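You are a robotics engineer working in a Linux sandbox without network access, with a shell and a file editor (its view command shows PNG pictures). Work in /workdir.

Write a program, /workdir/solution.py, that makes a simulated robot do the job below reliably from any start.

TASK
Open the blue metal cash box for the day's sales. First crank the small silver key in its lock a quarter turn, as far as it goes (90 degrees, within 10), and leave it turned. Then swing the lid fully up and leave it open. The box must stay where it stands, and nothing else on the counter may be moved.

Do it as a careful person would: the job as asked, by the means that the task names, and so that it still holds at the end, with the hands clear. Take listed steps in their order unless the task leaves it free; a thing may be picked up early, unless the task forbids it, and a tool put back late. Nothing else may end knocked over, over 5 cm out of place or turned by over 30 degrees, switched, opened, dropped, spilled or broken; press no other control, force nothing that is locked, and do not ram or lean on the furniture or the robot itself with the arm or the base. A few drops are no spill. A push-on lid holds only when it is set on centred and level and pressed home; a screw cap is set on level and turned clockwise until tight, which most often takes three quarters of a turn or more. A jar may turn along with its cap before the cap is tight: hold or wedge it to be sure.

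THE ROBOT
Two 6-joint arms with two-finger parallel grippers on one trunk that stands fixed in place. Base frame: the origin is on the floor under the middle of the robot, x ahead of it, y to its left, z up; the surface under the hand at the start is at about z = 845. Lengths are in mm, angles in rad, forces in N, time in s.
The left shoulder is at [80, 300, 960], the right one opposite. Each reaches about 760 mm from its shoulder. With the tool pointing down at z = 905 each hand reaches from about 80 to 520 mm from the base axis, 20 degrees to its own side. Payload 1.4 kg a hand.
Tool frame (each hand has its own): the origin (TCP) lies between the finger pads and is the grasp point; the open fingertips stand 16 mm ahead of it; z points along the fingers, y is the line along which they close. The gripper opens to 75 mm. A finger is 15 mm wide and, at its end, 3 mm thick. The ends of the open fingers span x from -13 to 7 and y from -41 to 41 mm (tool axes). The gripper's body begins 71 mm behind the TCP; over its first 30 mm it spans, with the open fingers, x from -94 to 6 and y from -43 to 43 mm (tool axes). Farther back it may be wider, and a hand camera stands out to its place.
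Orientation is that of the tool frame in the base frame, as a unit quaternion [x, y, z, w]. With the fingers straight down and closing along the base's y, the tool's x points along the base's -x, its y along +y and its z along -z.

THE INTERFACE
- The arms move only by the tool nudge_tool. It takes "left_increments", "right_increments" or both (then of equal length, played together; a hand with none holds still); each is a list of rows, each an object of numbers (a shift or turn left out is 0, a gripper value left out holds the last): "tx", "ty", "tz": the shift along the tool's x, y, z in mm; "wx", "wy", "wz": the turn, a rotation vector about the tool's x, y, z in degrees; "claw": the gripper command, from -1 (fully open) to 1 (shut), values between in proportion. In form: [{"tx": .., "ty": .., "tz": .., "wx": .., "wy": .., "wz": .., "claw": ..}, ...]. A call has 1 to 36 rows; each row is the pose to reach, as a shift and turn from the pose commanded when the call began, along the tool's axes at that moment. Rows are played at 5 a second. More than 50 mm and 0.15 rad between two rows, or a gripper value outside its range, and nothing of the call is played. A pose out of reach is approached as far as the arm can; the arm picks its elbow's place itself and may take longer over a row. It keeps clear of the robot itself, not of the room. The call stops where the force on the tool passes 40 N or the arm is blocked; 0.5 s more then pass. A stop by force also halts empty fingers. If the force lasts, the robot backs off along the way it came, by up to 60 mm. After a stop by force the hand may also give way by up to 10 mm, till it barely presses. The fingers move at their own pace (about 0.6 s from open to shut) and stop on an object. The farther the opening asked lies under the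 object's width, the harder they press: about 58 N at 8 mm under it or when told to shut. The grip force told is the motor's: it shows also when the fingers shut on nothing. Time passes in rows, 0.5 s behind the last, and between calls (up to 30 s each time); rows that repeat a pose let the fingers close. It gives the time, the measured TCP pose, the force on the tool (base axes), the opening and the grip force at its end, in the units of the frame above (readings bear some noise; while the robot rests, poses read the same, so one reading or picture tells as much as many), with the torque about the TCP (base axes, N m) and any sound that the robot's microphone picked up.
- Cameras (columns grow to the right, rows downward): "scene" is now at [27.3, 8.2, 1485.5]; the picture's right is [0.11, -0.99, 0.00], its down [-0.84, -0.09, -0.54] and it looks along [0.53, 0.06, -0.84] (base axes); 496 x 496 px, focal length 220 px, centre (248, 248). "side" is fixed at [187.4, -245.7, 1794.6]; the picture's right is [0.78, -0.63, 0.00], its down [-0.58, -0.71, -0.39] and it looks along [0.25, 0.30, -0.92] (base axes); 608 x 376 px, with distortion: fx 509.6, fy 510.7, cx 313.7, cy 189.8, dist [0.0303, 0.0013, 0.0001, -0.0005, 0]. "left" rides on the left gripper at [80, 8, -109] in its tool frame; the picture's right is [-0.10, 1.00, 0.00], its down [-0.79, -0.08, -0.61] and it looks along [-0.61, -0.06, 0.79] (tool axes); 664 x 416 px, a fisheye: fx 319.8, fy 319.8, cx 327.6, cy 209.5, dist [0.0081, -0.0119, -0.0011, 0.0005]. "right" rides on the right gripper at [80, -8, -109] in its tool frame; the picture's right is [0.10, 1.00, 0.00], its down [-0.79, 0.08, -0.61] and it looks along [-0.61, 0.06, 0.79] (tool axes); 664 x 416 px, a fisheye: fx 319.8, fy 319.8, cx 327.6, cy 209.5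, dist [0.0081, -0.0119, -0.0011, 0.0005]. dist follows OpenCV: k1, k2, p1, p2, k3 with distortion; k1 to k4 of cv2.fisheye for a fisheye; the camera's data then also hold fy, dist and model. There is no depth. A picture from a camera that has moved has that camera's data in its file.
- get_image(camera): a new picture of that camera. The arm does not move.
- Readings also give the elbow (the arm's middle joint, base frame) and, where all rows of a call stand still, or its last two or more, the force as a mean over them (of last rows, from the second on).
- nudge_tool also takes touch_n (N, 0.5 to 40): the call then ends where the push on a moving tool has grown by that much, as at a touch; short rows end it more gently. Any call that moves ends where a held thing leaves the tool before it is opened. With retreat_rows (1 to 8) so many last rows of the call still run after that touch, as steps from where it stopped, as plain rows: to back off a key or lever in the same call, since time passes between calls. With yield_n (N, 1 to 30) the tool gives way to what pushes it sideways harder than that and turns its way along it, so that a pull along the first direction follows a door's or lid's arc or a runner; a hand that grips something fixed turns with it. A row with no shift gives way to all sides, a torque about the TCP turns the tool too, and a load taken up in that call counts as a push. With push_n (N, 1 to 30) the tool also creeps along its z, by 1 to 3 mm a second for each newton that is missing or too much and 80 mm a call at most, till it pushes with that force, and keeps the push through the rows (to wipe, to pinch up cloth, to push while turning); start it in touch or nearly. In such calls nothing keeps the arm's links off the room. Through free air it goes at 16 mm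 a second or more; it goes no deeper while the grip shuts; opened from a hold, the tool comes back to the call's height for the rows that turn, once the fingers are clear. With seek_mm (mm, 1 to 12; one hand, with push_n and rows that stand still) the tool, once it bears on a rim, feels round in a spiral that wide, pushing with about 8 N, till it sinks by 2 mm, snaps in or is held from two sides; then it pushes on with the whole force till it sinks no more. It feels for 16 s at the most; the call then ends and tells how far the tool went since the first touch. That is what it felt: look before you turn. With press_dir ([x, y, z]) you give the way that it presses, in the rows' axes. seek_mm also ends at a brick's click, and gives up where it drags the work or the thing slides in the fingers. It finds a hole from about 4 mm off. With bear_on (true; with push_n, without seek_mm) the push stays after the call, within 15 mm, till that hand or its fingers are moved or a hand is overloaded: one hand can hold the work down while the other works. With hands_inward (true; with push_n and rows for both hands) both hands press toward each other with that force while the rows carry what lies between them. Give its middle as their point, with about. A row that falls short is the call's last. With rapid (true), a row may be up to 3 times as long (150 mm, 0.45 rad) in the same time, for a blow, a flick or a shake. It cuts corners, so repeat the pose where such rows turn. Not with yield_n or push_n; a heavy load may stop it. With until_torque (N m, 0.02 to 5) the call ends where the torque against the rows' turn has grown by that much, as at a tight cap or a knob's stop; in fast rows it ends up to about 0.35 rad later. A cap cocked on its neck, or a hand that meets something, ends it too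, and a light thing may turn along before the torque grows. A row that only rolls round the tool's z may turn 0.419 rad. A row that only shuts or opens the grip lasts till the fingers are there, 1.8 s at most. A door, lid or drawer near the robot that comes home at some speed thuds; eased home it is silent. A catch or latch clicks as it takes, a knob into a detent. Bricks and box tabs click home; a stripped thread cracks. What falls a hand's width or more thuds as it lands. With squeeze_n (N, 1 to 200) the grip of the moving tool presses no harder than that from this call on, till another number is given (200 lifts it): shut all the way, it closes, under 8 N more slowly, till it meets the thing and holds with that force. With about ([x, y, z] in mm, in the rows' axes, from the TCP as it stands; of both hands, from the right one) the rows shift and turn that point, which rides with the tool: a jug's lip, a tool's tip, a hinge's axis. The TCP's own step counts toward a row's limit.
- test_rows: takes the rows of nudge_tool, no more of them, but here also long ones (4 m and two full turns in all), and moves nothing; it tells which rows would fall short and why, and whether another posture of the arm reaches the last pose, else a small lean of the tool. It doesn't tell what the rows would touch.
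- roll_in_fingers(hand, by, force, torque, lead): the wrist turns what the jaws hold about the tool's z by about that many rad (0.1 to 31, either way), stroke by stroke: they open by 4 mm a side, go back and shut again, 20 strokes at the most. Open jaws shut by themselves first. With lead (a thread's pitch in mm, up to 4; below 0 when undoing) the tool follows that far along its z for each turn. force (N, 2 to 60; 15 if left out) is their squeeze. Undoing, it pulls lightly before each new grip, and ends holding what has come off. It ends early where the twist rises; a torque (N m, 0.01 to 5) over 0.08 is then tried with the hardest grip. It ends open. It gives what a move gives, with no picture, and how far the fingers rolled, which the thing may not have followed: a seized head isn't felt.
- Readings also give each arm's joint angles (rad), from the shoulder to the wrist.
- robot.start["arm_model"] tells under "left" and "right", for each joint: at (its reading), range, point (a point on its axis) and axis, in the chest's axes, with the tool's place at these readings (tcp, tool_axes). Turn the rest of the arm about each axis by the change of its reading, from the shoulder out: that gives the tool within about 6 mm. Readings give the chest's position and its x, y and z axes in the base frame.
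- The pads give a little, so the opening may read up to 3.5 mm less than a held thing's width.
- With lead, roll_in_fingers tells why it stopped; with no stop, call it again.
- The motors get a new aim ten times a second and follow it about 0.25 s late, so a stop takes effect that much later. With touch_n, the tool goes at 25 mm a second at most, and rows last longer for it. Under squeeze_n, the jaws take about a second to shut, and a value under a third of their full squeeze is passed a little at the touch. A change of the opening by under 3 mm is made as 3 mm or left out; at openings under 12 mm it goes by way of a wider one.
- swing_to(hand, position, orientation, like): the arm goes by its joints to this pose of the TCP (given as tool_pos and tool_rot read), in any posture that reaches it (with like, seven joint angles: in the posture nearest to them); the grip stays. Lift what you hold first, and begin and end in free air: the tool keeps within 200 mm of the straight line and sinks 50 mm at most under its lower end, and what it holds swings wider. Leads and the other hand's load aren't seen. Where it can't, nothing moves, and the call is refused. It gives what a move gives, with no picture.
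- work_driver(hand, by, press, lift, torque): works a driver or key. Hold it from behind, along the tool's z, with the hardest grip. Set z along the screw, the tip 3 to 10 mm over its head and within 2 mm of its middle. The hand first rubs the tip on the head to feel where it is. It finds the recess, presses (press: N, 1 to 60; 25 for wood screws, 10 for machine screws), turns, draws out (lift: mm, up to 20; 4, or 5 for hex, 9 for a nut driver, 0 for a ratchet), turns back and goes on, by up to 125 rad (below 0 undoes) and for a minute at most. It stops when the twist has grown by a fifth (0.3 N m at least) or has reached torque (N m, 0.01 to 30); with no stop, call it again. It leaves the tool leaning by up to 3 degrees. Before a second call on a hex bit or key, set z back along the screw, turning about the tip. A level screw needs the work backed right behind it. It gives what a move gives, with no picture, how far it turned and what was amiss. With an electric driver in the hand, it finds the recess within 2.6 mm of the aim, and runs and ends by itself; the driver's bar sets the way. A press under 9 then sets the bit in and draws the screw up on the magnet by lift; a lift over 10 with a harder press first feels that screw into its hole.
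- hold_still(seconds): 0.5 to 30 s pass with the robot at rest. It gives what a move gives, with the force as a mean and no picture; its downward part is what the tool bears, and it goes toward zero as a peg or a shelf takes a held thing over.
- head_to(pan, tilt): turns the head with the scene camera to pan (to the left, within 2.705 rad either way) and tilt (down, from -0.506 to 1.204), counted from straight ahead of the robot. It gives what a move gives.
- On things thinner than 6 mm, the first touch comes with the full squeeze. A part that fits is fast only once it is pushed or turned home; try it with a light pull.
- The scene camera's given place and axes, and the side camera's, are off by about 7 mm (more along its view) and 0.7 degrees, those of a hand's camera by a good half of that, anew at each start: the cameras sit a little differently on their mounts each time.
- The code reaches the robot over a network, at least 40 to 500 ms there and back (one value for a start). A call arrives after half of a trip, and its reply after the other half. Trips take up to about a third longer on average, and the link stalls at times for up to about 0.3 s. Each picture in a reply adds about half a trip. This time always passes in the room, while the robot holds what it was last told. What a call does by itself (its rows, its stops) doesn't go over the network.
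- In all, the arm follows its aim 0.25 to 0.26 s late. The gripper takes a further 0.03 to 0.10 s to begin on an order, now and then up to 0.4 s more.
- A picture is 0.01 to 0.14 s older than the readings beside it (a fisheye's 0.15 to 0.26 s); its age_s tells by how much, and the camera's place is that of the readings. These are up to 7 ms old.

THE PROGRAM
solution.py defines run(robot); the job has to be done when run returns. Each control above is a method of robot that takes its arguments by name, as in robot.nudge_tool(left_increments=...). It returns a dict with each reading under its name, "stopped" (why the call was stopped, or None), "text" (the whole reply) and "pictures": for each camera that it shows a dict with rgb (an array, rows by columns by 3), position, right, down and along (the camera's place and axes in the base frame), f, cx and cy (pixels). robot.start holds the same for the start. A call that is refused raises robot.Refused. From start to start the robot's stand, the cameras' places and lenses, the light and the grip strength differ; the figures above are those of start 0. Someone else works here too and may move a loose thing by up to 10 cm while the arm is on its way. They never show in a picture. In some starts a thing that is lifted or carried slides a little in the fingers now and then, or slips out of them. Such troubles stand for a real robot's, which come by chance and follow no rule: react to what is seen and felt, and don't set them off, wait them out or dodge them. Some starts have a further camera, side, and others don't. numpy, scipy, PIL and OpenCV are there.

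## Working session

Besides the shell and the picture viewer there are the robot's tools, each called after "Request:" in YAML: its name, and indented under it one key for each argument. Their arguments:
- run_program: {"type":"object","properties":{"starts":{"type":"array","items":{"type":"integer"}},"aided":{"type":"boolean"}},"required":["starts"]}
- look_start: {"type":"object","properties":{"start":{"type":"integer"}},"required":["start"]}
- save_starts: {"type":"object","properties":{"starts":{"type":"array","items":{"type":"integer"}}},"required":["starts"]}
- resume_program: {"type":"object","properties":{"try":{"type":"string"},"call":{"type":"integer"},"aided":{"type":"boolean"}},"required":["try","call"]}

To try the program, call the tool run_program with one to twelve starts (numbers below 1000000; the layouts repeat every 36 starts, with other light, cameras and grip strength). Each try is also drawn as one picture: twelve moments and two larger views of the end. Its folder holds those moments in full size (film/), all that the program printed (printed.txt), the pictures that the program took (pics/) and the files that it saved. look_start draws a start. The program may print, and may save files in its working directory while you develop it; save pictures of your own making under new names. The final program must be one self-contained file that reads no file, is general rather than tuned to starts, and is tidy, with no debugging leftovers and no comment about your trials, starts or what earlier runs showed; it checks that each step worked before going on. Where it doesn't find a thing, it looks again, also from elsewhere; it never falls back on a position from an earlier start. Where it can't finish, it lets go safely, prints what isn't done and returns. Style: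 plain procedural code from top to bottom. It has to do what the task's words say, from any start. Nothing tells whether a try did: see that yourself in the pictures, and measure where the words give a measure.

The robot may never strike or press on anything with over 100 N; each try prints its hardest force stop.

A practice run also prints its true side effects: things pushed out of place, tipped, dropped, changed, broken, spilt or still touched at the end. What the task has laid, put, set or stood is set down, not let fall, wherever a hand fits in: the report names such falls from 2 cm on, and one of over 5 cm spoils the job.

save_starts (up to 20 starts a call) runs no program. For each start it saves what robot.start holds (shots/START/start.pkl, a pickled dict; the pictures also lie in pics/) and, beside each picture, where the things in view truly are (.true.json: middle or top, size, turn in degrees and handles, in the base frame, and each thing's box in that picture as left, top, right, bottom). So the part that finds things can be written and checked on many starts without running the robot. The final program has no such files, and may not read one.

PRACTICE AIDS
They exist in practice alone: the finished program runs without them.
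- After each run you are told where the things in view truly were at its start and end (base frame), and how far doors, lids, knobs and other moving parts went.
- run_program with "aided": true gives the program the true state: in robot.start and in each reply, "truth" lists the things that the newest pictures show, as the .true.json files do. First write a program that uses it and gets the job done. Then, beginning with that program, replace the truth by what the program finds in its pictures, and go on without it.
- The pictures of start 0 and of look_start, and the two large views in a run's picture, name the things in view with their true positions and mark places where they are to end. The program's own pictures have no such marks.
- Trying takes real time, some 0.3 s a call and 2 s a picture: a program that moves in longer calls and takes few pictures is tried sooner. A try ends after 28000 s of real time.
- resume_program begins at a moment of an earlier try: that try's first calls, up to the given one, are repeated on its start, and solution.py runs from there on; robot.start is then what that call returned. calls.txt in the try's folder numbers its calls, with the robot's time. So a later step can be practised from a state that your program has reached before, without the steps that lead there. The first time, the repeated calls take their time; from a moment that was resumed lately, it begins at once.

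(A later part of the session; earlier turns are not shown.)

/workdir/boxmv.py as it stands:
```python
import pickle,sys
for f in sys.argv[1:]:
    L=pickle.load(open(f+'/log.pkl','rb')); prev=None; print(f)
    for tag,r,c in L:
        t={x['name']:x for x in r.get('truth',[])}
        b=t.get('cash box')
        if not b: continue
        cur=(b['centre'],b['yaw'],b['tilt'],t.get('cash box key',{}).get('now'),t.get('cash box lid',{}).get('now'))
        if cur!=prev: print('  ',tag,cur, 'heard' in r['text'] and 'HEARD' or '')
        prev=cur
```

```bash
cd /workdir && python boxmv.py runs/010_start1 runs/010_start2 runs/010_start3; cut -c1-260 runs/010_start1/log.txt
```

```text
runs/010_start1
   1:move ([468.0, 0.0, 873.0], -90.0, 0, -0.0, -0.0) 
   23:move ([468.0, 0.0, 873.0], -90.0, 0, 2.8, -0.0) 
   25:move ([468.0, 0.0, 873.0], -90.0, 0, 18.1, -0.0) 
   27:move ([468.0, 0.0, 873.0], -90.0, 0, 34.8, -0.0) 
   29:move ([468.0, 0.0, 873.0], -90.0, 0, 49.2, -0.0) 
   31:move ([468.0, 0.0, 873.0], -90.0, 0, 68.6, -0.0) 
   33:move ([468.0, 0.0, 873.0], -90.0, 0, 83.2, -0.0) 
   35:move ([468.0, 0.0, 873.0], -90.0, 0, 90.0, -0.0) 
   59:move ([467.0, -2.0, 873.0], -90.0, 0, 90.0, 2.0) 
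   60:move ([464.0, -5.0, 873.0], -89.0, 0, 90.0, 13.1) 
   61:move ([460.0, -9.0, 873.0], -90.0, 0, 90.0, 22.2) 
   62:move ([460.0, -9.0, 873.0], -90.0, 0, 90.0, 27.4) 
   63:hand_view ([460.0, -9.0, 873.0], -90.0, 0, 90.0, 27.5) 
   66:move ([460.0, -9.0, 873.0], -90.0, 0, 90.0, 26.9) 
   67:move ([460.0, -9.0, 873.0], -90.0, 0, 90.0, 26.5) 
   68:move ([460.0, -9.0, 873.0], -90.0, 0, 90.0, 26.3) 
   69:move ([460.0, -9.0, 873.0], -90.0, 0, 90.0, 100.0) 
runs/010_start2
   1:move ([518.0, 0.0, 873.0], -90.0, 0, -0.0, -0.0) 
   25:move ([518.0, 0.0, 873.0], -90.0, 0, 29.2, -0.0) 
   27:move ([518.0, 1.0, 873.0], -90.0, 0, 45.5, -0.0) 
   29:move ([518.0, 1.0, 873.0], -90.0, 0, 53.3, -0.0) 
   31:move ([518.0, 1.0, 873.0], -90.0, 0, 72.4, -0.0) 
   33:move ([518.0, 1.0, 873.0], -90.0, 0, 87.3, -0.0) 
   35:move ([518.0, 1.0, 873.0], -90.0, 0, 90.0, -0.0) 
   69:move ([518.0, 1.0, 873.0], -90.0, 0, 90.0, 4.0) 
   70:move ([518.0, 1.0, 873.0], -90.0, 0, 90.0, 12.2) 
   71:move ([518.0, 1.0, 873.0], -90.0, 0, 90.0, 18.9) 
   72:move ([518.0, 1.0, 873.0], -90.0, 0, 90.0, 26.6) 
   73:hand_view ([518.0, 1.0, 873.0], -90.0, 0, 90.0, 26.7) 
   75:move ([518.0, 1.0, 873.0], -90.0, 0, 90.0, 26.8) 
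   76:move ([518.0, 1.0, 873.0], -90.0, 0, 90.0, 25.7) 
   77:move ([518.0, 1.0, 873.0], -90.0, 0, 90.0, 25.2) 
   78:move ([518.0, 1.0, 873.0], -90.0, 0, 90.0, 25.1) 
   79:move ([518.0, 1.0, 873.0], -90.0, 0, 90.0, 93.5) 
   80:move ([518.0, 1.0, 873.0], -90.0, 0, 90.0, 100.0) 
runs/010_start3
   1:move ([468.0, -50.0, 873.0], -90.0, 0, -0.0, -0.0) 
   23:move ([468.0, -48.0, 873.0], -93.0, 0, 29.3, -0.0) 
   25:move ([468.0, -48.0, 873.0], -93.0, 0, 33.4, -0.0) 
   27:move ([467.0, -48.0, 873.0], -93.0, 0, 59.3, -0.0) 
   29:move ([467.0, -48.0, 873.0], -93.0, 0, 75.1, -0.0) 
   31:move ([467.0, -47.0, 873.0], -93.0, 0, 86.8, -0.0) 
   33:move ([468.0, -47.0, 873.0], -93.0, 0, 90.0, -0.0) 
   60:move ([466.0, -48.0, 873.0], -93.0, 0, 90.0, -0.0) 
   61:move ([461.0, -50.0, 873.0], -92.0, 0, 90.0, 5.5) 
   62:move ([461.0, -50.0, 873.0], -92.0, 0, 90.0, 13.6) 
   63:move ([461.0, -50.0, 873.0], -92.0, 0, 90.0, 21.3) 
   64:move ([461.0, -50.0, 873.0], -92.0, 0, 90.0, 28.8) 
   66:move ([461.0, -50.0, 873.0], -92.0, 0, 90.0, 28.9) 
   67:move ([461.0, -50.0, 873.0], -92.0, 0, 90.0, 29.0) 
   68:move ([461.0, -50.0, 873.0], -92.0, 0, 90.0, 25.4) 
   69:move ([461.0, -50.0, 873.0], -92.0, 0, 90.0, 25.2) 
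   71:move ([461.0, -49.0, 873.0], -92.0, 0, 90.0, 90.4) 
   72:move ([461.0, -49.0, 873.0], -92.0, 0, 90.0, 100.0) 
#1 1.6 prepare_hand l true  miss [-0.1 -0.2  5.9] [-0.  -0.9 -0.1] F [-2.8 -0.4 -2.6] o 75.0 0.1 q [ 0 24 72 85 90  0] key=-0.0 lid=-0.0 box=[468.0, 0.0, -90.0]  
#2 2.9 prepare_hand l true  miss [ 1.4  0.7 -3.4] [-0.2  0.3 -0.1] F [-2.3  0.  -2.3] o 75.0 0.0 q [-8 23 70 85 90 -8] key=-0.0 lid=-0.0 box=[468.0, 0.0, -90.0]  
#4 4.8 prepare_hand r true  miss [0.9 0.  4.3] [ 0.  -0.9  0. ] F [ 1.7 -0.3 -0.9] o 75.0 0.1 q [ 0 23 75 83 90  0] key=-0.0 lid=-0.0  
#5 6.0 prepare_hand r true  miss [ 0.   0.2 -4.2] [0.  0.6 0.5] F [-2.   0.7 -1.3] o 75.0 0.0 q [-8 23 73 84 90 -8] key=-0.0 lid=-0.0  
#8 10.0 turn_key l true [-151.5    3.4  136.1] miss [ 1.4 -3.4 -1.1] [-0.   0.2  0.7] F [-1.3  2.9 -1.5] o 75.0 0.1 q [ 58   7 101  47 122  49] key=-0.0 lid=-0.0 box=[468.0, 0.0, -90.0]  
   sight l True 0.94 true [-177.7  -11.6  152.8] z [ -5.9 -45.4] roll -9.0 err [-26.2 -15.   16.7] [-9.1 -3.6  1.9] key=-0.0 lid=-0.0 box=[468.0, 0.0, -90.0]
#10 12.0 turn_key l true [-142.5   -5.8   85.6] miss [-2.4  5.8 -5.6] [ 1.2  0.4 -0.4] F [ 0.6 -3.2  0.9] o 29.6 0.1 q [ 61  11 125   4 142  33] key=-0.0 lid=-0.0 box=[468.0, 0.0, -90.0]  
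   sight l True 1.0 true [-146.2    2.4   89.6] z [ -2.3 -25.3] roll -2.4 err [-29.9  -6.8  20.7] [-10.3  -2.7   0.2] key=-0.0 lid=-0.0 box=[468.0, 0.0, -90.0]
key -2.0
#14 14.8 settle<crank l true [-140.1    2.7   38.7] miss [ 0.  -2.7 -0.1] [-0.2 -0.2  0.2] F [ 0.7 -0.2  2.3] o 29.6 0.0 q [ 64  25 137 -40 151  18] key=-0.0 lid=-0.0 box=[468.0, 0.0, -90.0]  
   sight l True 0.94 true [-143.1   10.6   40.8] z [ -1.4 -11.3] roll 0.1 err [-32.9   1.1  22.8] [-10.4  -3.4  -1.1] key=-0.0 lid=-0.0 box=[468.0, 0.0, -90.0]
#16 16.3 settle<crank l true [-140.4    2.3   37.3] miss [ 0.4 -2.3  1.3] [-0.5  0.4  0.1] F [0.3 2.1 1.8] o 29.6 0.1 q [ 64  27 134 -36 153  19] key=-0.0 lid=-0.0 box=[468.0, 0.0, -90.0]  
   sight l True 0.96 true [-140.8    1.7   36.2] z [  0.1 -11.6] roll 0.5 err [-33.3   0.4  21.7] [-10.5  -3.4  -1.1] key=-0.0 lid=-0.0 box=[468.0, 0.0, -90.0]
#18 18.1 settle<crank l true [-115.4    1.6   31.7] miss [ 2.7 -1.6  1.1] [-0.6 -0.1 -0.6] F [-1.4  1.7  1.5] o 29.6 0.0 q [ 61  30 131 -38 150  17] key=-0.0 lid=-0.0 box=[468.0, 0.0, -90.0]  
   sight l True 0.95 true [-115.9    0.4   33.2] z [  0.6 -11.9] roll 0.4 err [-33.7  -0.8  23.3] [-10.6  -3.8  -1.2] key=-0.0 lid=-0.0 box=[468.0, 0.0, -90.0]
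#20 19.4 settle<crank l true [-111.9   -0.7   32.3] miss [-0.8  0.7  0.4] [ 0.2 -0.1  0.2] F [-1.3  1.9  0.9] o 29.6 0.0 q [ 60  30 130 -39 149  17] key=-0.0 lid=-0.0 box=[468.0, 0.0, -90.0]  
   sight l True 0.94 true [-112.1   -0.8   32.8] z [ -0.2 -11.9] roll -0.1 err [-34.   -0.9  23.7] [-10.5  -3.9  -1.3] key=-0.0 lid=-0.0 box=[468.0, 0.0, -90.0]
#22 22.4 set_grip<crank<turn_key l true [-111.6   -0.9   33.2] miss [-0.5  0.1 -0.4] [-0.   0.  -0.2] F [-0.7  0.7  0.9] o 6.7 0.1 q [ 60  30 130 -39 149  16] key=-0.0 lid=-0.0 box=[468.0, 0.0, -90.0]  
#23 23.7 crank<turn_key l true [-111.1   -0.2   34.7] miss [-1.5  1.2 -1.8] [1.2 0.3 0.1] F [-1.4  3.6  2.1] o 6.9 1.8 q [ 61  31 128 -38 149   3] key=2.8 lid=-0.0 box=[468.0, 0.0, -90.0]  
   sight l True 0.91 true [-109.7    2.6   33.1] z [ -0.6 -12.4] roll 13.9 err [-32.5   1.9  22.1] [-10.2  -3.1  -1.6] key=2.8 lid=-0.0 box=[468.0, 0.0, -90.0]
#25 25.5 crank<turn_key l true [-109.9    2.8   36. ] miss [-2.7 -0.7 -2.7] [ 0.8  0.4 -0.8] F [0.2 2.9 1.6] o 6.9 1.2 q [ 62  34 125 -37 152 -12] key=18.1 lid=-0.0 box=[468.0, 0.0, -90.0]  
   sight l True 1.0 true [-110.1    3.4   33.5] z [  0.8 -11.8] roll 28.5 err [-32.7   2.5  19.6] [-10.5  -3.2  -1.3] key=18.1 lid=-0.0 box=[468.0, 0.0, -90.0]
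#27 27.4 crank<turn_key l true [-111.4    4.1   35.2] miss [-1.  -1.2 -1.3] [-0.3  0.3 -0.2] F [1.6 2.1 1.2] o 6.9 0.7 q [ 63  36 124 -37 152 -27] key=34.8 lid=-0.0 box=[468.0, 0.0, -90.0]  
   sight l True 0.94 true [-110.7    6.5   32.6] z [  0.  -11.1] roll 45.8 err [-32.    4.9  17. ] [-10.   -3.8  -1.9] key=34.8 lid=-0.0 box=[468.0, 0.0, -90.0]
#29 28.9 crank<turn_key l true [-111.7    6.6   35.6] miss [-0.6 -3.1 -0.8] [-0.6  0.4 -0.6] F [-0.6  4.8  3. ] o 6.9 1.1 q [ 64  37 122 -34 153 -39] key=49.2 lid=-0.0 box=[468.0, 0.0, -90.0]  
   sight l True 0.97 true [-114.3    5.1   32.2] z [  2.  -11.3] roll 59.7 err [-34.6   3.4  13.6] [-10.6  -4.4  -0.6] key=49.2 lid=-0.0 box=[468.0, 0.0, -90.0]
#31 30.7 crank<turn_key l true [-113.6    4.9   34.1] miss [ 1.5 -1.1  1.6] [-0.5 -0.2 -0.2] F [-0.6  0.2  3.7] o 7.1 2.8 q [ 64  38 123 -34 152 -54] key=68.6 lid=-0.0 box=[468.0, 0.0, -90.0]  
   sight l True 0.96 true [-114.6    8.6   35. ] z [  0.5 -13.1] roll 75.7 err [-35.7   7.1  14.5] [-10.6  -3.6  -0.3] key=68.6 lid=-0.0 box=[468.0, 0.0, -90.0]
#33 32.3 crank<turn_key l true [-113.6    5.2   35.9] miss [ 1.7 -1.3  0.8] [-0.6  0.  -0.5] F [0.  0.9 1.7] o 7.1 3.3 q [ 65  40 123 -38 153 -71] key=83.2 lid=-0.0 box=[468.0, 0.0, -90.0]  
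   sight l True 0.95 true [-113.9    7.7   36.8] z [  0.7 -13.1] roll 91.5 err [-36.1   9.5  15.4] [-10.4  -2.6  -0.2] key=83.2 lid=-0.0 box=[468.0, 0.0, -90.0]
#35 33.9 crank<turn_key l true [-113.     4.1   36.7] miss [ 1.4 -0.3  1. ] [ 0.6  0.1 -0.2] F [-1.9  1.5  1.7] o 8.2 8.9 q [ 65  43 124 -44 153 -87] key=90.0 lid=-0.0 box=[468.0, 0.0, -90.0]  
   sight l True 0.84 true [-115.2    8.2   37.3] z [  0.4 -10.6] roll 105.6 err [-38.2  13.6  16.1] [-10.3  -3.9   0. ] key=90.0 lid=-0.0 box=[468.0, 0.0, -90.0]
#37 35.4 set_grip<back_off<crank l true [-114.4    1.6   34.4] miss [-0.6  6.6  2.9] [-0.4 -1.   2.2] F [0.  0.7 0.9] o 24.1 0.2 q [ 65  43 124 -45 150 -88] key=90.0 lid=-0.0 box=[468.0, 0.0, -90.0]  
#38 36.9 back_off<crank<turn_key l true [-143.1   -0.9   37.4] miss [-0.2  2.2  4.9] [-0.3 -0.3  0.9] F [ 2.1 -1.4 -2.1] o 24.1 0.0 q [ 69  41 126 -41 153 -84] key=90.0 lid=-0.0 box=[468.0, 0.0, -90.0]  
#39 39.5 crank<turn_key l true [-153.9    5.7   63. ] miss [ 3.3 -2.7  2.5] [-1.3 -0.1 -0. ] F [ 0.2 -0.2 -1.8] o 24.1 0.1 q [ 67  26 117   0 150 -14] key=90.0 lid=-0.0 box=[468.0, 0.0, -90.0]  
#40 42.0 turn_key l true [-142.5   -3.7   84.2] miss [-2.4  3.7 -4.2] [ 1.1  0.3 -0.1] F [ 0.1 -4.1  0.4] o 30.2 0.0 q [ 62  18 115  10 143  36] key=90.0 lid=-0.0 box=[468.0, 0.0, -90.0]  
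   sight l True 0.59 true [-138.5    8.    85.9] z [ -0.5 -24.6] roll -1.0 err [-34.2  25.3  17.7] [-10.2  -4.   -0.1] key=90.0 lid=-0.0 box=[468.0, 0.0, -90.0]
key 100.0
#43 45.5 turn_key l true [-149.4  152.   154.1] miss [-0.7 -2.   0.9] [ 0.1  0.1 -0.4] F [-3.   1.4 -2.5] o 30.2 0.0 q [ 37   6  98  59 113  30] key=90.0 lid=-0.0 box=[468.0, 0.0, -90.0]  
#44 47.5 turn_key l true [-113.5  320.6  176.2] miss [ 0.9 -0.7 -1.7] [-0.1  0.1 -0.1] F [-4.1 -0.2 -0.9] o 30.2 0.1 q [ 0 23 72 85 90  0] key=90.0 lid=-0.0 box=[468.0, 0.0, -90.0]  
#46 52.7 open_lid l true [-58.7 188.6 160.4] miss [ 0.5  1.7 -1.8] [ 0.5 -0.5  0.2] F [ 0.2 -0.9  2.9] o 66.1 0.0 q [  6  -8 141 -12  43 -91] key=90.0 lid=-0.0 box=[468.0, 0.0, -90.0]  
   sight l True 0.99 true [-52.2 175.  172.5] z [-52.6 -15.4] roll 90.6 err [-27.7  11.7  29.8] [-2.9 -5.  -0.7] key=90.0 lid=-0.0 box=[468.0, 0.0, -90.0]
#48 54.9 settle<open_lid l true [-37.8 159.7 128.5] miss [-0.9 -2.  -0.3] [-0.2  0.2 -0.1] F [1.6 1.  3.9] o 66.1 0.0 q [  8   5 147 -40  43 -81] key=90.0 lid=-0.0 box=[468.0, 0.0, -90.0]  
   sight l True 0.97 true [-42.  160.3 130.3] z [-54.5  -9.9] roll 84.6 err [-31.9  12.3  31.6] [-3.  -5.1 -0.6] key=90.0 lid=-0.0 box=[468.0, 0.0, -90.0]
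#50 59.0 open_lid r true [ -68.2 -119.1  195.2] miss [ 1.7 -0.3  3.3] [ 0.1 -0.4 -0.2] F [2.7 1.6 1.8] o 75.0 0.1 q [ 40  -6 108  37 102 -59] key=90.0 lid=-0.0 box=[468.0, 0.0, -90.0]  
#51 60.7 raise_lid<open_lid r true [-68.4 -22.1 160.5] miss [ 1.9  2.7 -2. ] [ 0.1 -0.1 -0.6] F [-1.8 -3.9 -1.1] o 20.4 0.0 q [ 52  10  99  33 109 -50] key=90.0 lid=-0.0 box=[468.0, 0.0, -90.0]  
   sight r True 0.9 true [-82.9 -19.4 166.1] z [ 15.4 -48.3] roll -91.4 err [-14.5   2.7   5.6] [-0.2  0.4  0.3] key=90.0 lid=-0.0 box=[468.0, 0.0, -90.0]
#53 63.4 settle<raise_lid r true [-39.6  -5.9 128. ] miss [ 0.9 -1.9 -2.8] [0.1 0.5 0.5] F [-3.3 -5.2 -1. ] o 20.4 0.0 q [ 48  19  97  24 109 -52] key=90.0 lid=-0.0 box=[468.0, 0.0, -90.0]  
   sight r True 0.73 true [-36.6  -3.  124.9] z [ 15.2 -47.3] roll -89.8 err [-11.5   5.6   2.5] [0.1 0.5 0.9] key=90.0 lid=-0.0 box=[468.0, 0.0, -90.0]
#55 65.2 settle<raise_lid r true [-22.3  -2.  107.8] miss [-0.8  0.7 -1.1] [-0.1  0.2  0.1] F [-3.4 -2.7 -0.4] o 20.4 0.1 q [ 47  23  96  21 108 -53] key=90.0 lid=-0.0 box=[468.0, 0.0, -90.0]  
   sight r True 0.98 true [-21.2   1.7 107. ] z [ 14.4 -47.5] roll -89.4 err [-10.4   9.3   1.7] [-0.3  0.4  0.3] key=90.0 lid=-0.0 box=[468.0, 0.0, -90.0]
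#57 68.0 set_grip<raise_lid<open_lid r true [-20.8   3.1 105.4] miss [-0.5 -1.4  1.6] [ 0.  -0.4 -0.3] F [-1.8 -1.9 -1. ] o 5.9 18.9 q [ 47  23  96  22 107 -53] key=90.0 lid=-0.0 box=[468.0, 0.0, -90.0]  
#58 69.3 raise_lid<open_lid r true [-20.6   2.8 105.9] miss [ 0.1 -4.1  8.2] [ 0.2 -0.4 -0. ] F [ 0.4  2.6 -1.4] o 5.9 18.7 q [ 47  23  96  22 107 -53] key=90.0 lid=-0.0 box=[468.0, 0.0, -90.0]  
#59 71.0 raise_lid<open_lid r true [-19.7   0.6 110.2] miss [ 5.7 -2.  14. ] [ 0.  -2.2 -0.8] F [ 3.2  5.  -3.8] o 5.9 19.4 q [ 46  23  94  25 105 -54] key=90.0 lid=2.0 box=[467.0, -2.0, -90.0]  
#60 73.1 raise_lid<open_lid r true [-10.6  -2.3 128.9] miss [3.9 0.9 4.8] [ 0.2 -1.4 -0.6] F [ 0.7  1.6 -5.1] o 5.9 18.8 q [ 45  23  90  28 105 -55] key=90.0 lid=13.1 box=[464.0, -5.0, -89.0]  
#61 74.8 raise_lid<open_lid r true [ -1.9  -5.9 141.5] miss [ 2.2  4.6 -0.6] [ 0.5 -0.4  0.1] F [-2.6 -2.5 -6.6] o 5.9 18.8 q [ 44  23  87  30 106 -55] key=90.0 lid=22.2 box=[460.0, -9.0, -90.0]  
#62 76.3 raise_lid<open_lid r true [  5.8  -5.4 148.6] miss [ 1.9  4.  -1.1] [ 0.9 -0.3  0.5] F [-0.2  0.2 -2.8] o 5.9 18.4 q [ 44  24  84  32 106 -56] key=90.0 lid=27.4 box=[460.0, -9.0, -90.0]  
lid 25.236024158145515 26.0
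#64 78.9 take_lid<open_lid l true [ -8.  109.1 116.1] miss [ 3.6 -0.5  3.4] [-0.1 -0.5  0.3] F [-2.7  1.8  1.5] o 66.1 0.0 q [ 16  16 138 -43  50 -77] key=90.0 lid=27.5 box=[460.0, -9.0, -90.0]  
#65 80.3 take_lid<open_lid l true [  3.6 107.9 125.5] miss [-0.2  0.8  3.9] [-0.3  0.2  0. ] F [-0.7  0.  -2.4] o 66.1 0.1 q [ 16  16 134 -40  50 -72] key=90.0 lid=27.5 box=[460.0, -9.0, -90.0]  
#66 81.8 set_grip<back_off<open_lid r true [  9.7  -4.8 152.8] miss [-3.8 -0.5 -4.2] [-0.2  1.2  0.3] F [-0.7 -1.2 -3.7] o 19.9 0.9 q [ 44  24  84  31 106 -56] key=90.0 lid=26.9 box=[460.0, -9.0, -90.0]  
#67 83.7 back_off<open_lid r true [-12.7 -13.6 205.4] miss [ -9.8  -3.1 -16.2] [-1.8  3.6  0.3] F [3.4 2.7 0.9] o 19.9 0.0 q [ 46  16  85  34 109 -55] key=90.0 lid=26.5 box=[460.0, -9.0, -90.0]  
#68 88.7 open_lid r true [ -87.2 -303.3  154.3] miss [ 6.3  1.9 -3.9] [ 0.2  0.3 -0.1] F [-3.8  0.7 -2.5] o 19.9 0.1 q [ 0 21 76 83 91 -1] key=90.0 lid=26.3 box=[460.0, -9.0, -90.0]  
#69 93.0 swing_lid<open_lid l true [112.  110.1 174.4] miss [-0.4 -1.4 -5.5] [ 0.1 -0.  -0.5] F [-8.9  1.6 -1.5] o 42.2 0.1 q [  9  33  89 -10  45 -18] key=90.0 lid=100.0 box=[460.0, -9.0, -90.0]  
#70 95.3 swing_lid<open_lid l true [128.  107.1 173. ] miss [-1.8  1.6 -7.1] [0.1 1.8 0.1] F [-5.5  0.4 -0.1] o 52.3 0.1 q [  9  37  83 -10  44 -10] key=90.0 lid=100.0 box=[460.0, -9.0, -90.0]  
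#71 96.6 set_grip<back_off<swing_lid l true [128.6 107.5 173.5] miss [-0.6 -0.3 -0.5] [ 0.  -0.5 -0.1] F [-4.7 -0.4 -0.8] o 72.2 0.2 q [  9  38  82  -9  44 -10] key=90.0 lid=100.0 box=[460.0, -9.0, -90.0]  
#72 99.0 back_off<swing_lid<open_lid l true [ 83.9 179.5 189. ] miss [-4.4  0.1  7. ] [ 0.  -0.6 -0.2] F [ 4.6  0.  -1. ] o 72.2 0.1 q [  0  26  95  -6  36 -15] key=90.0 lid=100.0 box=[460.0, -9.0, -90.0]  
open 96.0 104.0
#75 102.5 open_lid l true [-59.5 191.9 161.8] miss [ 1.2 -1.6 -3.2] [ 0.2 -0.   0.2] F [3.3 0.9 1.3] o 72.2 0.1 q [  1  -6 146 -25  36 -84] key=90.0 lid=100.0 box=[460.0, -9.0, -90.0]  
#76 107.2 open_lid l true [-113.9  306.1  189.4] miss [ 3.8  1.  -1. ] [0.3 0.3 0.5] F [-0.4 -0.6 -0.3] o 72.2 0.1 q [ 0 22 73 84 90 -1] key=90.0 lid=100.0 box=[460.0, -9.0, -90.0]  
```

View /workdir/runs/010_start1/film.png

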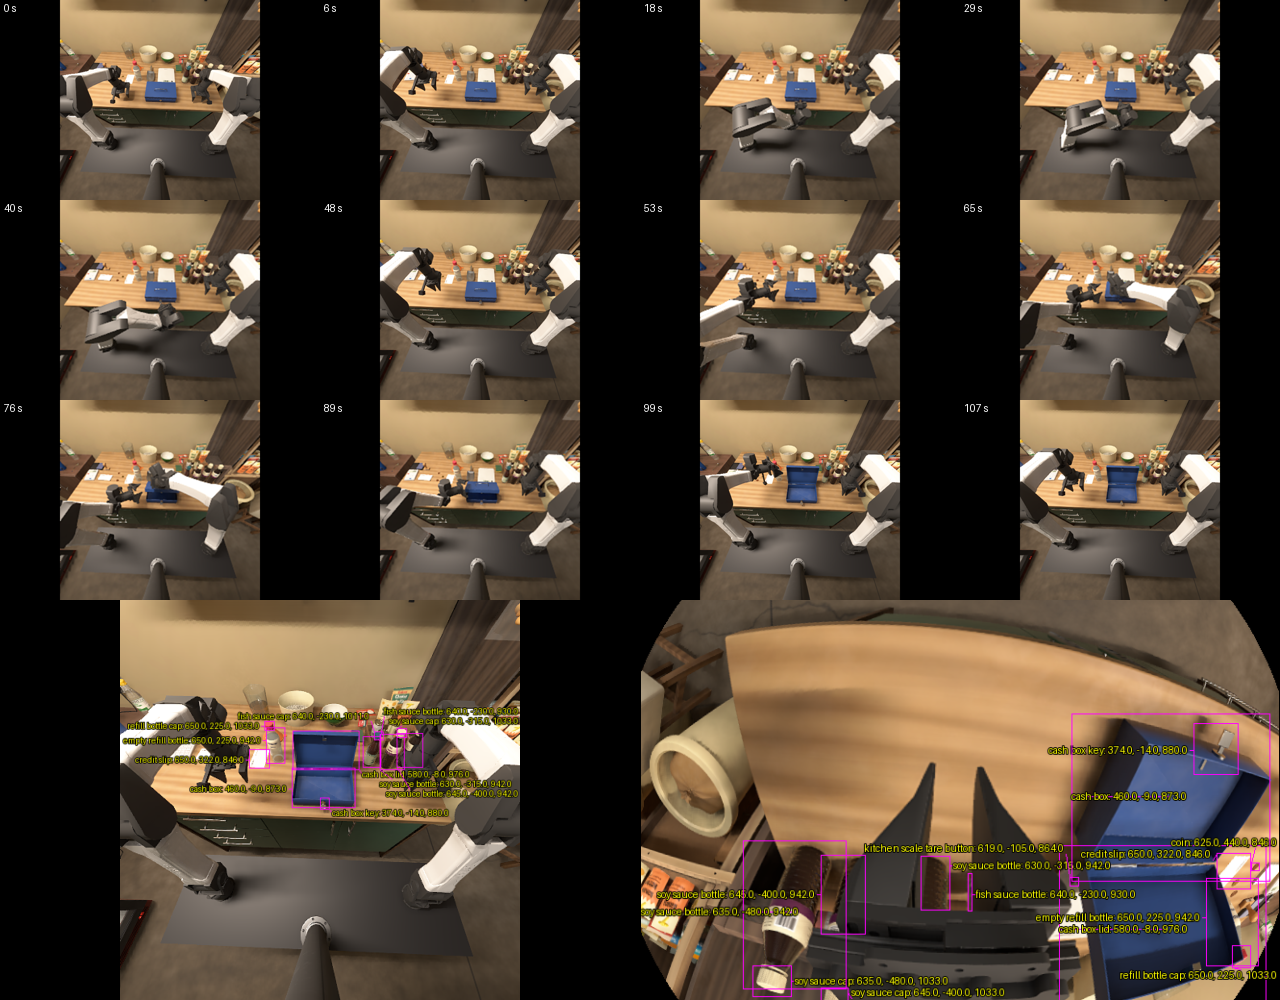

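```bash
cd /workdir && cut -c1-230 runs/010_start3/log.txt | sed -n '9,70p' | sed 's/ q \[[^]]*\]//; s/crank<turn_key/crank/; s/raise_lid<open_lid/raise/'
```

```text
key -2.0
#14 13.3 settle<crank l true [-140.4    2.9   36.1] miss [ 0.3 -2.9  2.5] [-0.4 -0.1  0.3] F [0.1 0.  2.9] o 30.0 0.0 key=-0.0 lid=-0.0 box=[468.0, -50.0, -90.0]  
   sight l True 0.99 true [-139.1    3.4   36.4] z [ -1.3 -11.2] roll 0.7 err [ 9.3  7.2 -3.5] [-2.   0.7 -1.7] key=-0.0 lid=-0.0 box=[468.0, -50.0, -90.0]
#16 14.8 settle<crank l true [-115.9    1.3   30.2] miss [ 3.2 -1.3  2.5] [-0.9  0.2  0.1] F [-1.3  3.   1.9] o 30.0 0.1 key=-0.0 lid=-0.0 box=[468.0, -50.0, -90.0]  
   sight l True 0.92 true [-117.8    0.4   29.3] z [ -0.1 -11.4] roll 0.9 err [ 7.4  6.3 -4.5] [-2.   0.3 -2. ] key=-0.0 lid=-0.0 box=[468.0, -50.0, -90.0]
#18 15.8 settle<crank l true [-112.6    0.5   30.2] miss [-0.1 -0.5  2.5] [-0.3  0.1 -0.2] F [-0.5  1.  -0.1] o 30.0 0.1 key=-0.0 lid=-0.0 box=[468.0, -50.0, -90.0]  
   sight l True 0.95 true [-112.4   -0.1   30.4] z [  0.3 -11.6] roll 0.1 err [ 7.6  5.7 -4.3] [-2.1 -0.  -1.9] key=-0.0 lid=-0.0 box=[468.0, -50.0, -90.0]
#20 18.3 set_grip<crank l true [-112.7   -0.3   28.8] miss [0.3 0.2 1.6] [-0.4 -0.4  0.1] F [-0.2  0.3 -1.1] o 8.1 0.1 key=-0.0 lid=-0.0 box=[468.0, -50.0, -90.0]  
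#21 19.5 crank l true [-110.7    0.2   37.2] miss [-1.9  0.9 -4.3] [1.4 0.  0.2] F [-0.4  1.8  1.3] o 8.2 0.9 key=0.0 lid=-0.0 box=[468.0, -50.0, -90.0]  
   sight l True 0.94 true [-109.2    1.6   37.1] z [ -0.3 -12.4] roll 13.4 err [ 9.1  7.  -4.4] [-2.2  0.4 -1.8] key=0.0 lid=-0.0 box=[468.0, -50.0, -90.0]
#23 21.5 crank l true [-111.2    4.7   36.1] miss [-1.3 -2.7 -2.8] [ 0.2  0.8 -1.6] F [-0.4  0.3  1.5] o 7.2 0.5 key=29.3 lid=-0.0 box=[468.0, -48.0, -93.0]  
   sight l True 0.95 true [-109.1    0.8   35.6] z [  3.4 -10.9] roll 30.1 err [11.2  3.1 -4.9] [-1.6 -0.  -0. ] key=29.3 lid=-0.0 box=[468.0, -48.0, -93.0]
#25 23.0 crank l true [-110.2    3.8   35.1] miss [-2.2 -0.9 -1.1] [ 0.3 -0.1 -0.3] F [0.2 1.7 1.1] o 7.3 1.6 key=33.4 lid=-0.0 box=[468.0, -48.0, -93.0]  
   sight l True 0.94 true [-110.5    2.9   34.1] z [  0.6 -11.9] roll 44.4 err [11.   2.2 -5.9] [-1.6 -0.2  0.4] key=33.4 lid=-0.0 box=[468.0, -48.0, -93.0]
#27 24.9 crank l true [-112.3    2.7   35.6] miss [ 0.1  0.8 -0.8] [-0.5  0.1  0.3] F [0.7 3.  1.3] o 7.9 0.7 key=59.3 lid=-0.0 box=[467.0, -48.0, -93.0]  
   sight l True 0.83 true [-110.5   -0.3   34.4] z [  2.5 -12.8] roll 59.8 err [12.7 -0.8 -7.1] [-1.9  0.7  3.2] key=59.3 lid=-0.0 box=[467.0, -48.0, -93.0]
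#29 27.0 crank l true [-113.9    1.3   35.1] miss [1.9 2.6 0.6] [ 0.5 -0.1  0.6] F [1.3 2.2 2.1] o 5.9 0.2 key=75.1 lid=-0.0 box=[467.0, -48.0, -93.0]  
   sight l True 0.98 true [-116.6    3.4   36.9] z [ -2.1 -12.7] roll 74.8 err [ 9.9  1.3 -5.3] [-2.3  1.4  1.9] key=75.1 lid=-0.0 box=[467.0, -48.0, -93.0]
#31 28.5 crank l true [-113.8    4.4   37.2] miss [ 1.9 -0.4 -0.4] [0.1 0.2 0.1] F [-1.8  3.2  4. ] o 6.2 1.4 key=86.8 lid=-0.0 box=[467.0, -47.0, -93.0]  
   sight l True 0.98 true [-115.3    3.8   36.3] z [ -0.8 -11.3] roll 91.1 err [ 8.4  0.8 -6.1] [-2.2  0.8  1.1] key=86.8 lid=-0.0 box=[467.0, -47.0, -93.0]
#33 29.8 crank l true [-114.4    3.    37.1] miss [2.8 0.8 0.6] [ 1.9 -0.  -0.2] F [-3.2  2.7  2.1] o 8.7 14.6 key=90.0 lid=-0.0 box=[468.0, -47.0, -93.0]  
   sight l True 0.83 true [-116.8    4.1   38.1] z [  0.6 -11.7] roll 104.6 err [ 6.   1.9 -5.2] [-1.8  0.6  1.8] key=90.0 lid=-0.0 box=[468.0, -47.0, -93.0]
#35 31.1 set_grip<back_off<crank l true [-116.3    2.9   37.7] miss [-0.5  1.2  0.4] [-1.6 -0.2  0.7] F [-2.3  2.2  1.8] o 23.7 0.0 key=90.0 lid=-0.0 box=[468.0, -47.0, -93.0]  
#36 32.4 back_off<crank l true [-141.5    2.9   33.7] miss [-4.2  0.7  9.9] [-1.8 -0.9  0.6] F [ 1.7 -1.7 -1.3] o 23.7 0.0 key=90.0 lid=-0.0 box=[468.0, -47.0, -93.0]  
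#37 35.0 crank l true [-154.2    5.4   66. ] miss [ 3.6 -2.4 -0.4] [-1.1  0.4 -0.5] F [ 1.4 -0.2 -2. ] o 23.7 0.1 key=90.0 lid=-0.0 box=[468.0, -47.0, -93.0]  
#38 37.4 turn_key l true [-143.4   -3.    83.6] miss [-1.6  3.  -3.6] [0.7 0.2 0.3] F [ 0.8 -3.6 -1.1] o 29.6 0.1 key=90.0 lid=-0.0 box=[468.0, -47.0, -93.0]  
   sight l True 0.93 true [-143.3   -9.4   84.9] z [ -0.2 -25.6] roll -1.0 err [ 6.1 -4.6 -3.9] [-2.1  1.5  2.3] key=90.0 lid=-0.0 box=[468.0, -47.0, -93.0]
key 90.0
#41 40.5 turn_key l true [-149.1  150.4  156.1] miss [-0.9 -0.4 -1.1] [ 0.7  0.2 -0.3] F [ 1.  -2.8  0.3] o 29.6 0.0 key=90.0 lid=-0.0 box=[468.0, -47.0, -93.0]  
#42 42.6 turn_key l true [-93.6 339.  145.4] miss [ 1.6 -1.7  0.5] [-0.3 -0.1  0.1] F [-5.5 -1.3 -2.3] o 29.6 0.0 key=90.0 lid=-0.0  
#44 47.8 open_lid l true [-57.2 190.4 159.7] miss [-1.  -0.  -1.1] [ 0.2 -0.6 -0.4] F [ 0.3 -0.7  1.7] o 65.7 0.1 key=90.0 lid=-0.0 box=[468.0, -47.0, -93.0]  
   sight l True 0.95 true [-58.1 205.2 165.1] z [-58.2 -10.4] roll 85.5 err [ 5.3 10.2  1.5] [-1.5  1.3 -1.8] key=90.0 lid=-0.0 box=[468.0, -47.0, -93.0]
#46 50.3 settle<open_lid l true [-37.  159.4 130.1] miss [-1.7 -1.6 -1.9] [0.1 0.8 0.5] F [-0.7 -0.1 -1.6] o 65.7 0.0 key=90.0 lid=-0.0 box=[468.0, -47.0, -93.0]  
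   sight l True 0.98 true [-36.8 160.2 129.2] z [-55.   -9.7] roll 84.9 err [ 5.6 11.   0.7] [-1.3  1.3 -1.7] key=90.0 lid=-0.0 box=[468.0, -47.0, -93.0]
#48 54.2 open_lid r true [ -69.4 -122.7  199.7] miss [ 3.1  3.1 -1.2] [-0.1  0.   0.1] F [2.9 2.1 1.7] o 75.0 0.1 key=90.0 lid=-0.0 box=[468.0, -47.0, -93.0]  
#49 55.8 raise r true [-70.2 -20.7 156.4] miss [3.7 1.  2.1] [ 0.4 -0.1 -0.4] F [-2.4 -3.2 -2.1] o 20.0 0.2 key=90.0 lid=-0.0 box=[468.0, -47.0, -93.0]  
   sight r True 0.84 true [-72.3 -13.9 173. ] z [ 15.3 -43.9] roll -88.0 err [-2.1  6.7 16.6] [ 1.6 -3.7 -1.2] key=90.0 lid=-0.0 box=[468.0, -47.0, -93.0]
#51 57.9 settle<raise_lid r true [-38.6  -7.7 128.8] miss [ 0.  -0.  -3.6] [0.  0.4 0.2] F [-3.7 -2.3 -0.4] o 20.0 0.0 key=90.0 lid=-0.0 box=[468.0, -47.0, -93.0]  
   sight r True 0.83 true [-33.7  -7.7 127.3] z [ 15.8 -48. ] roll -90.6 err [ 2.8  6.7 15.1] [ 2.  -2.8 -0.1] key=90.0 lid=-0.0 box=[468.0, -47.0, -93.0]
#53 59.4 settle<raise_lid r true [-23.2   1.  108.6] miss [-0.  -2.3 -1.9] [-0.3 -0.3 -0.4] F [-3.3 -1.4 -0.8] o 20.0 0.1 key=90.0 lid=-0.0 box=[468.0, -47.0, -93.0]  
   sight r True 0.95 true [-24.3   7.9 106.9] z [ 14.3 -47.5] roll -89.8 err [ 1.7 13.6 13.4] [ 1.2 -3.6 -1.2] key=90.0 lid=-0.0 box=[468.0, -47.0, -93.0]
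#55 60.5 settle<raise_lid r true [-19.8   1.6 103.7] miss [-3.5 -2.7  3. ] [0.4 0.2 0.7] F [2.3 2.5 1. ] o 20.0 0.0 key=90.0 lid=-0.0 box=[468.0, -47.0, -93.0]  
   sight r True 0.98 true [-19.7   2.3 103.1] z [ 14.3 -47.3] roll -89.6 err [ 1.9 14.3 12.8] [ 1.2 -4.  -1.1] key=90.0 lid=-0.0 box=[468.0, -47.0, -93.0]
#57 61.6 settle<raise_lid r true [-22.2  -0.6 105.9] miss [-1.  -0.6  0.8] [-0.5  0.2 -0.1] F [ 3.6  2.9 -0.8] o 20.0 0.1 key=90.0 lid=-0.0 box=[468.0, -47.0, -93.0]  
   sight r True 0.97 true [-22.   -1.  105.8] z [ 15.4 -47.4] roll -89.6 err [ 2.  13.8 12.7] [ 1.2 -4.  -1.1] key=90.0 lid=-0.0 box=[468.0, -47.0, -93.0]
#59 63.9 set_grip<raise r true [-21.   -1.  106.4] miss [-1.   0.  -0.6] [ 0.2  0.2 -0.3] F [ 2.8  3.1 -0.6] o 5.9 21.0 key=90.0 lid=-0.0 box=[468.0, -47.0, -93.0]  
#60 65.1 raise r true [-22.6  -1.9 106.8] miss [2.3 0.4 7.2] [-0.2 -0.7 -0.4] F [-2.  -2.6 -4.9] o 5.9 21.0 key=90.0 lid=-0.0 box=[466.0, -48.0, -93.0]  
#61 66.7 raise r true [-21.9  -4.3 117. ] miss [8.1 2.5 7.2] [ 0.4 -2.2 -0.3] F [-2.9 -2.  -5.3] o 5.9 20.8 key=90.0 lid=5.5 box=[461.0, -50.0, -92.0]  
#62 68.4 raise r true [-12.9  -4.1 130.1] miss [6.4 2.3 3.5] [ 0.8 -1.7  0.3] F [-3.8 -2.1 -4.8] o 5.9 21.3 key=90.0 lid=13.6 box=[461.0, -50.0, -92.0]  
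#63 70.0 raise r true [ -2.2  -3.8 141. ] miss [ 2.6  2.3 -0.1] [ 0.7 -0.3  0.2] F [-5.4 -2.9 -4.4] o 5.9 21.5 key=90.0 lid=21.3 box=[461.0, -50.0, -92.0]  
#64 71.3 raise r true [  9.4  -2.9 149.9] miss [-1.7  1.7 -2.4] [0.7 0.5 0.1] F [-8.5 -7.4 -5.3] o 5.9 21.1 key=90.0 lid=28.8 box=[461.0, -50.0, -92.0]  
lid 27.05018606003815 26.0
#66 73.5 take_lid<open_lid l true [ -7.6 109.9 114.7] miss [ 3.1 -1.4  4.8] [-0.6 -0.5  0.2] F [-1.9  1.9  2.1] o 65.7 0.0 key=90.0 lid=28.9 box=[461.0, -50.0, -92.0]  
#67 75.0 take_lid<open_lid l true [  3.4 107.3 124.5] miss [0.2 1.4 4.9] [-0.1 -0.  -0.3] F [ 0.1 -0.6 -3.3] o 65.7 0.2 key=90.0 lid=29.0 box=[461.0, -50.0, -92.0]  
#68 76.8 set_grip<back_off<open_lid r true [  4.   -3.2 146.6] miss [ 5.7 -0.1  3.6] [ 0.1 -1.5 -0.1] F [-0.3 -0.5  0.3] o 19.9 0.1 key=90.0 lid=25.4 box=[461.0, -50.0, -92.0]   right hand out of reach,
#69 78.6 back_off<open_lid r true [ -3.1  -8.4 201.5] miss [-20.7  -5.7 -14.9] [ 0.4 -0.3 -0.2] F [ 0.2 -0.4 -2.4] o 19.9 0.0 key=90.0 lid=25.2 box=[461.0, -50.0, -92.0]  
#70 83.5 open_lid r true [ -81.1 -248.9  169.4] miss [ 3.3 -1.  -6.8] [-0.1  0.9 -0.2] F [-0.3 -0.1  0.3] o 19.9 0.2 key=90.0 lid=25.2 box=[461.0, -50.0, -92.0]  
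#71 87.4 swing_lid<open_lid l true [108.6 106.7 166.3] miss [3.2 1.8 2.7] [-0.5 -0.7  0.2] F [-5.3 -0.2 -1.6] o 41.9 0.1 key=90.0 lid=90.4 box=[461.0, -49.0, -92.0]  
#72 89.7 swing_lid<open_lid l true [127.  108.6 181.9] miss [ -0.9   0.1 -15.9] [1.2 1.9 0.7] F [-8.   0.9 -1.5] o 51.9 0.4 key=90.0 lid=100.0 box=[461.0, -49.0, -92.0]  
#73 90.8 set_grip<back_off<swing_lid l true [128.8 109.2 183.5] miss [-1.8 -0.5 -1.6] [ 0.   0.1 -0.4] F [-6.1 -0.6 -0.6] o 71.9 0.0 key=90.0 lid=100.0 box=[461.0, -49.0, -92.0]  
#74 93.2 back_off<swing_lid<open_lid l true [ 81.7 181.2 189.6] miss [-5.2  0.5  6.8] [-0.  -1.3 -0.9] F [ 5.  -1.2  0. ] o 71.9 0.0 key=90.0 lid=100.0 box=[461.0, -49.0, -92.0]  
open 100.0 94.0
```

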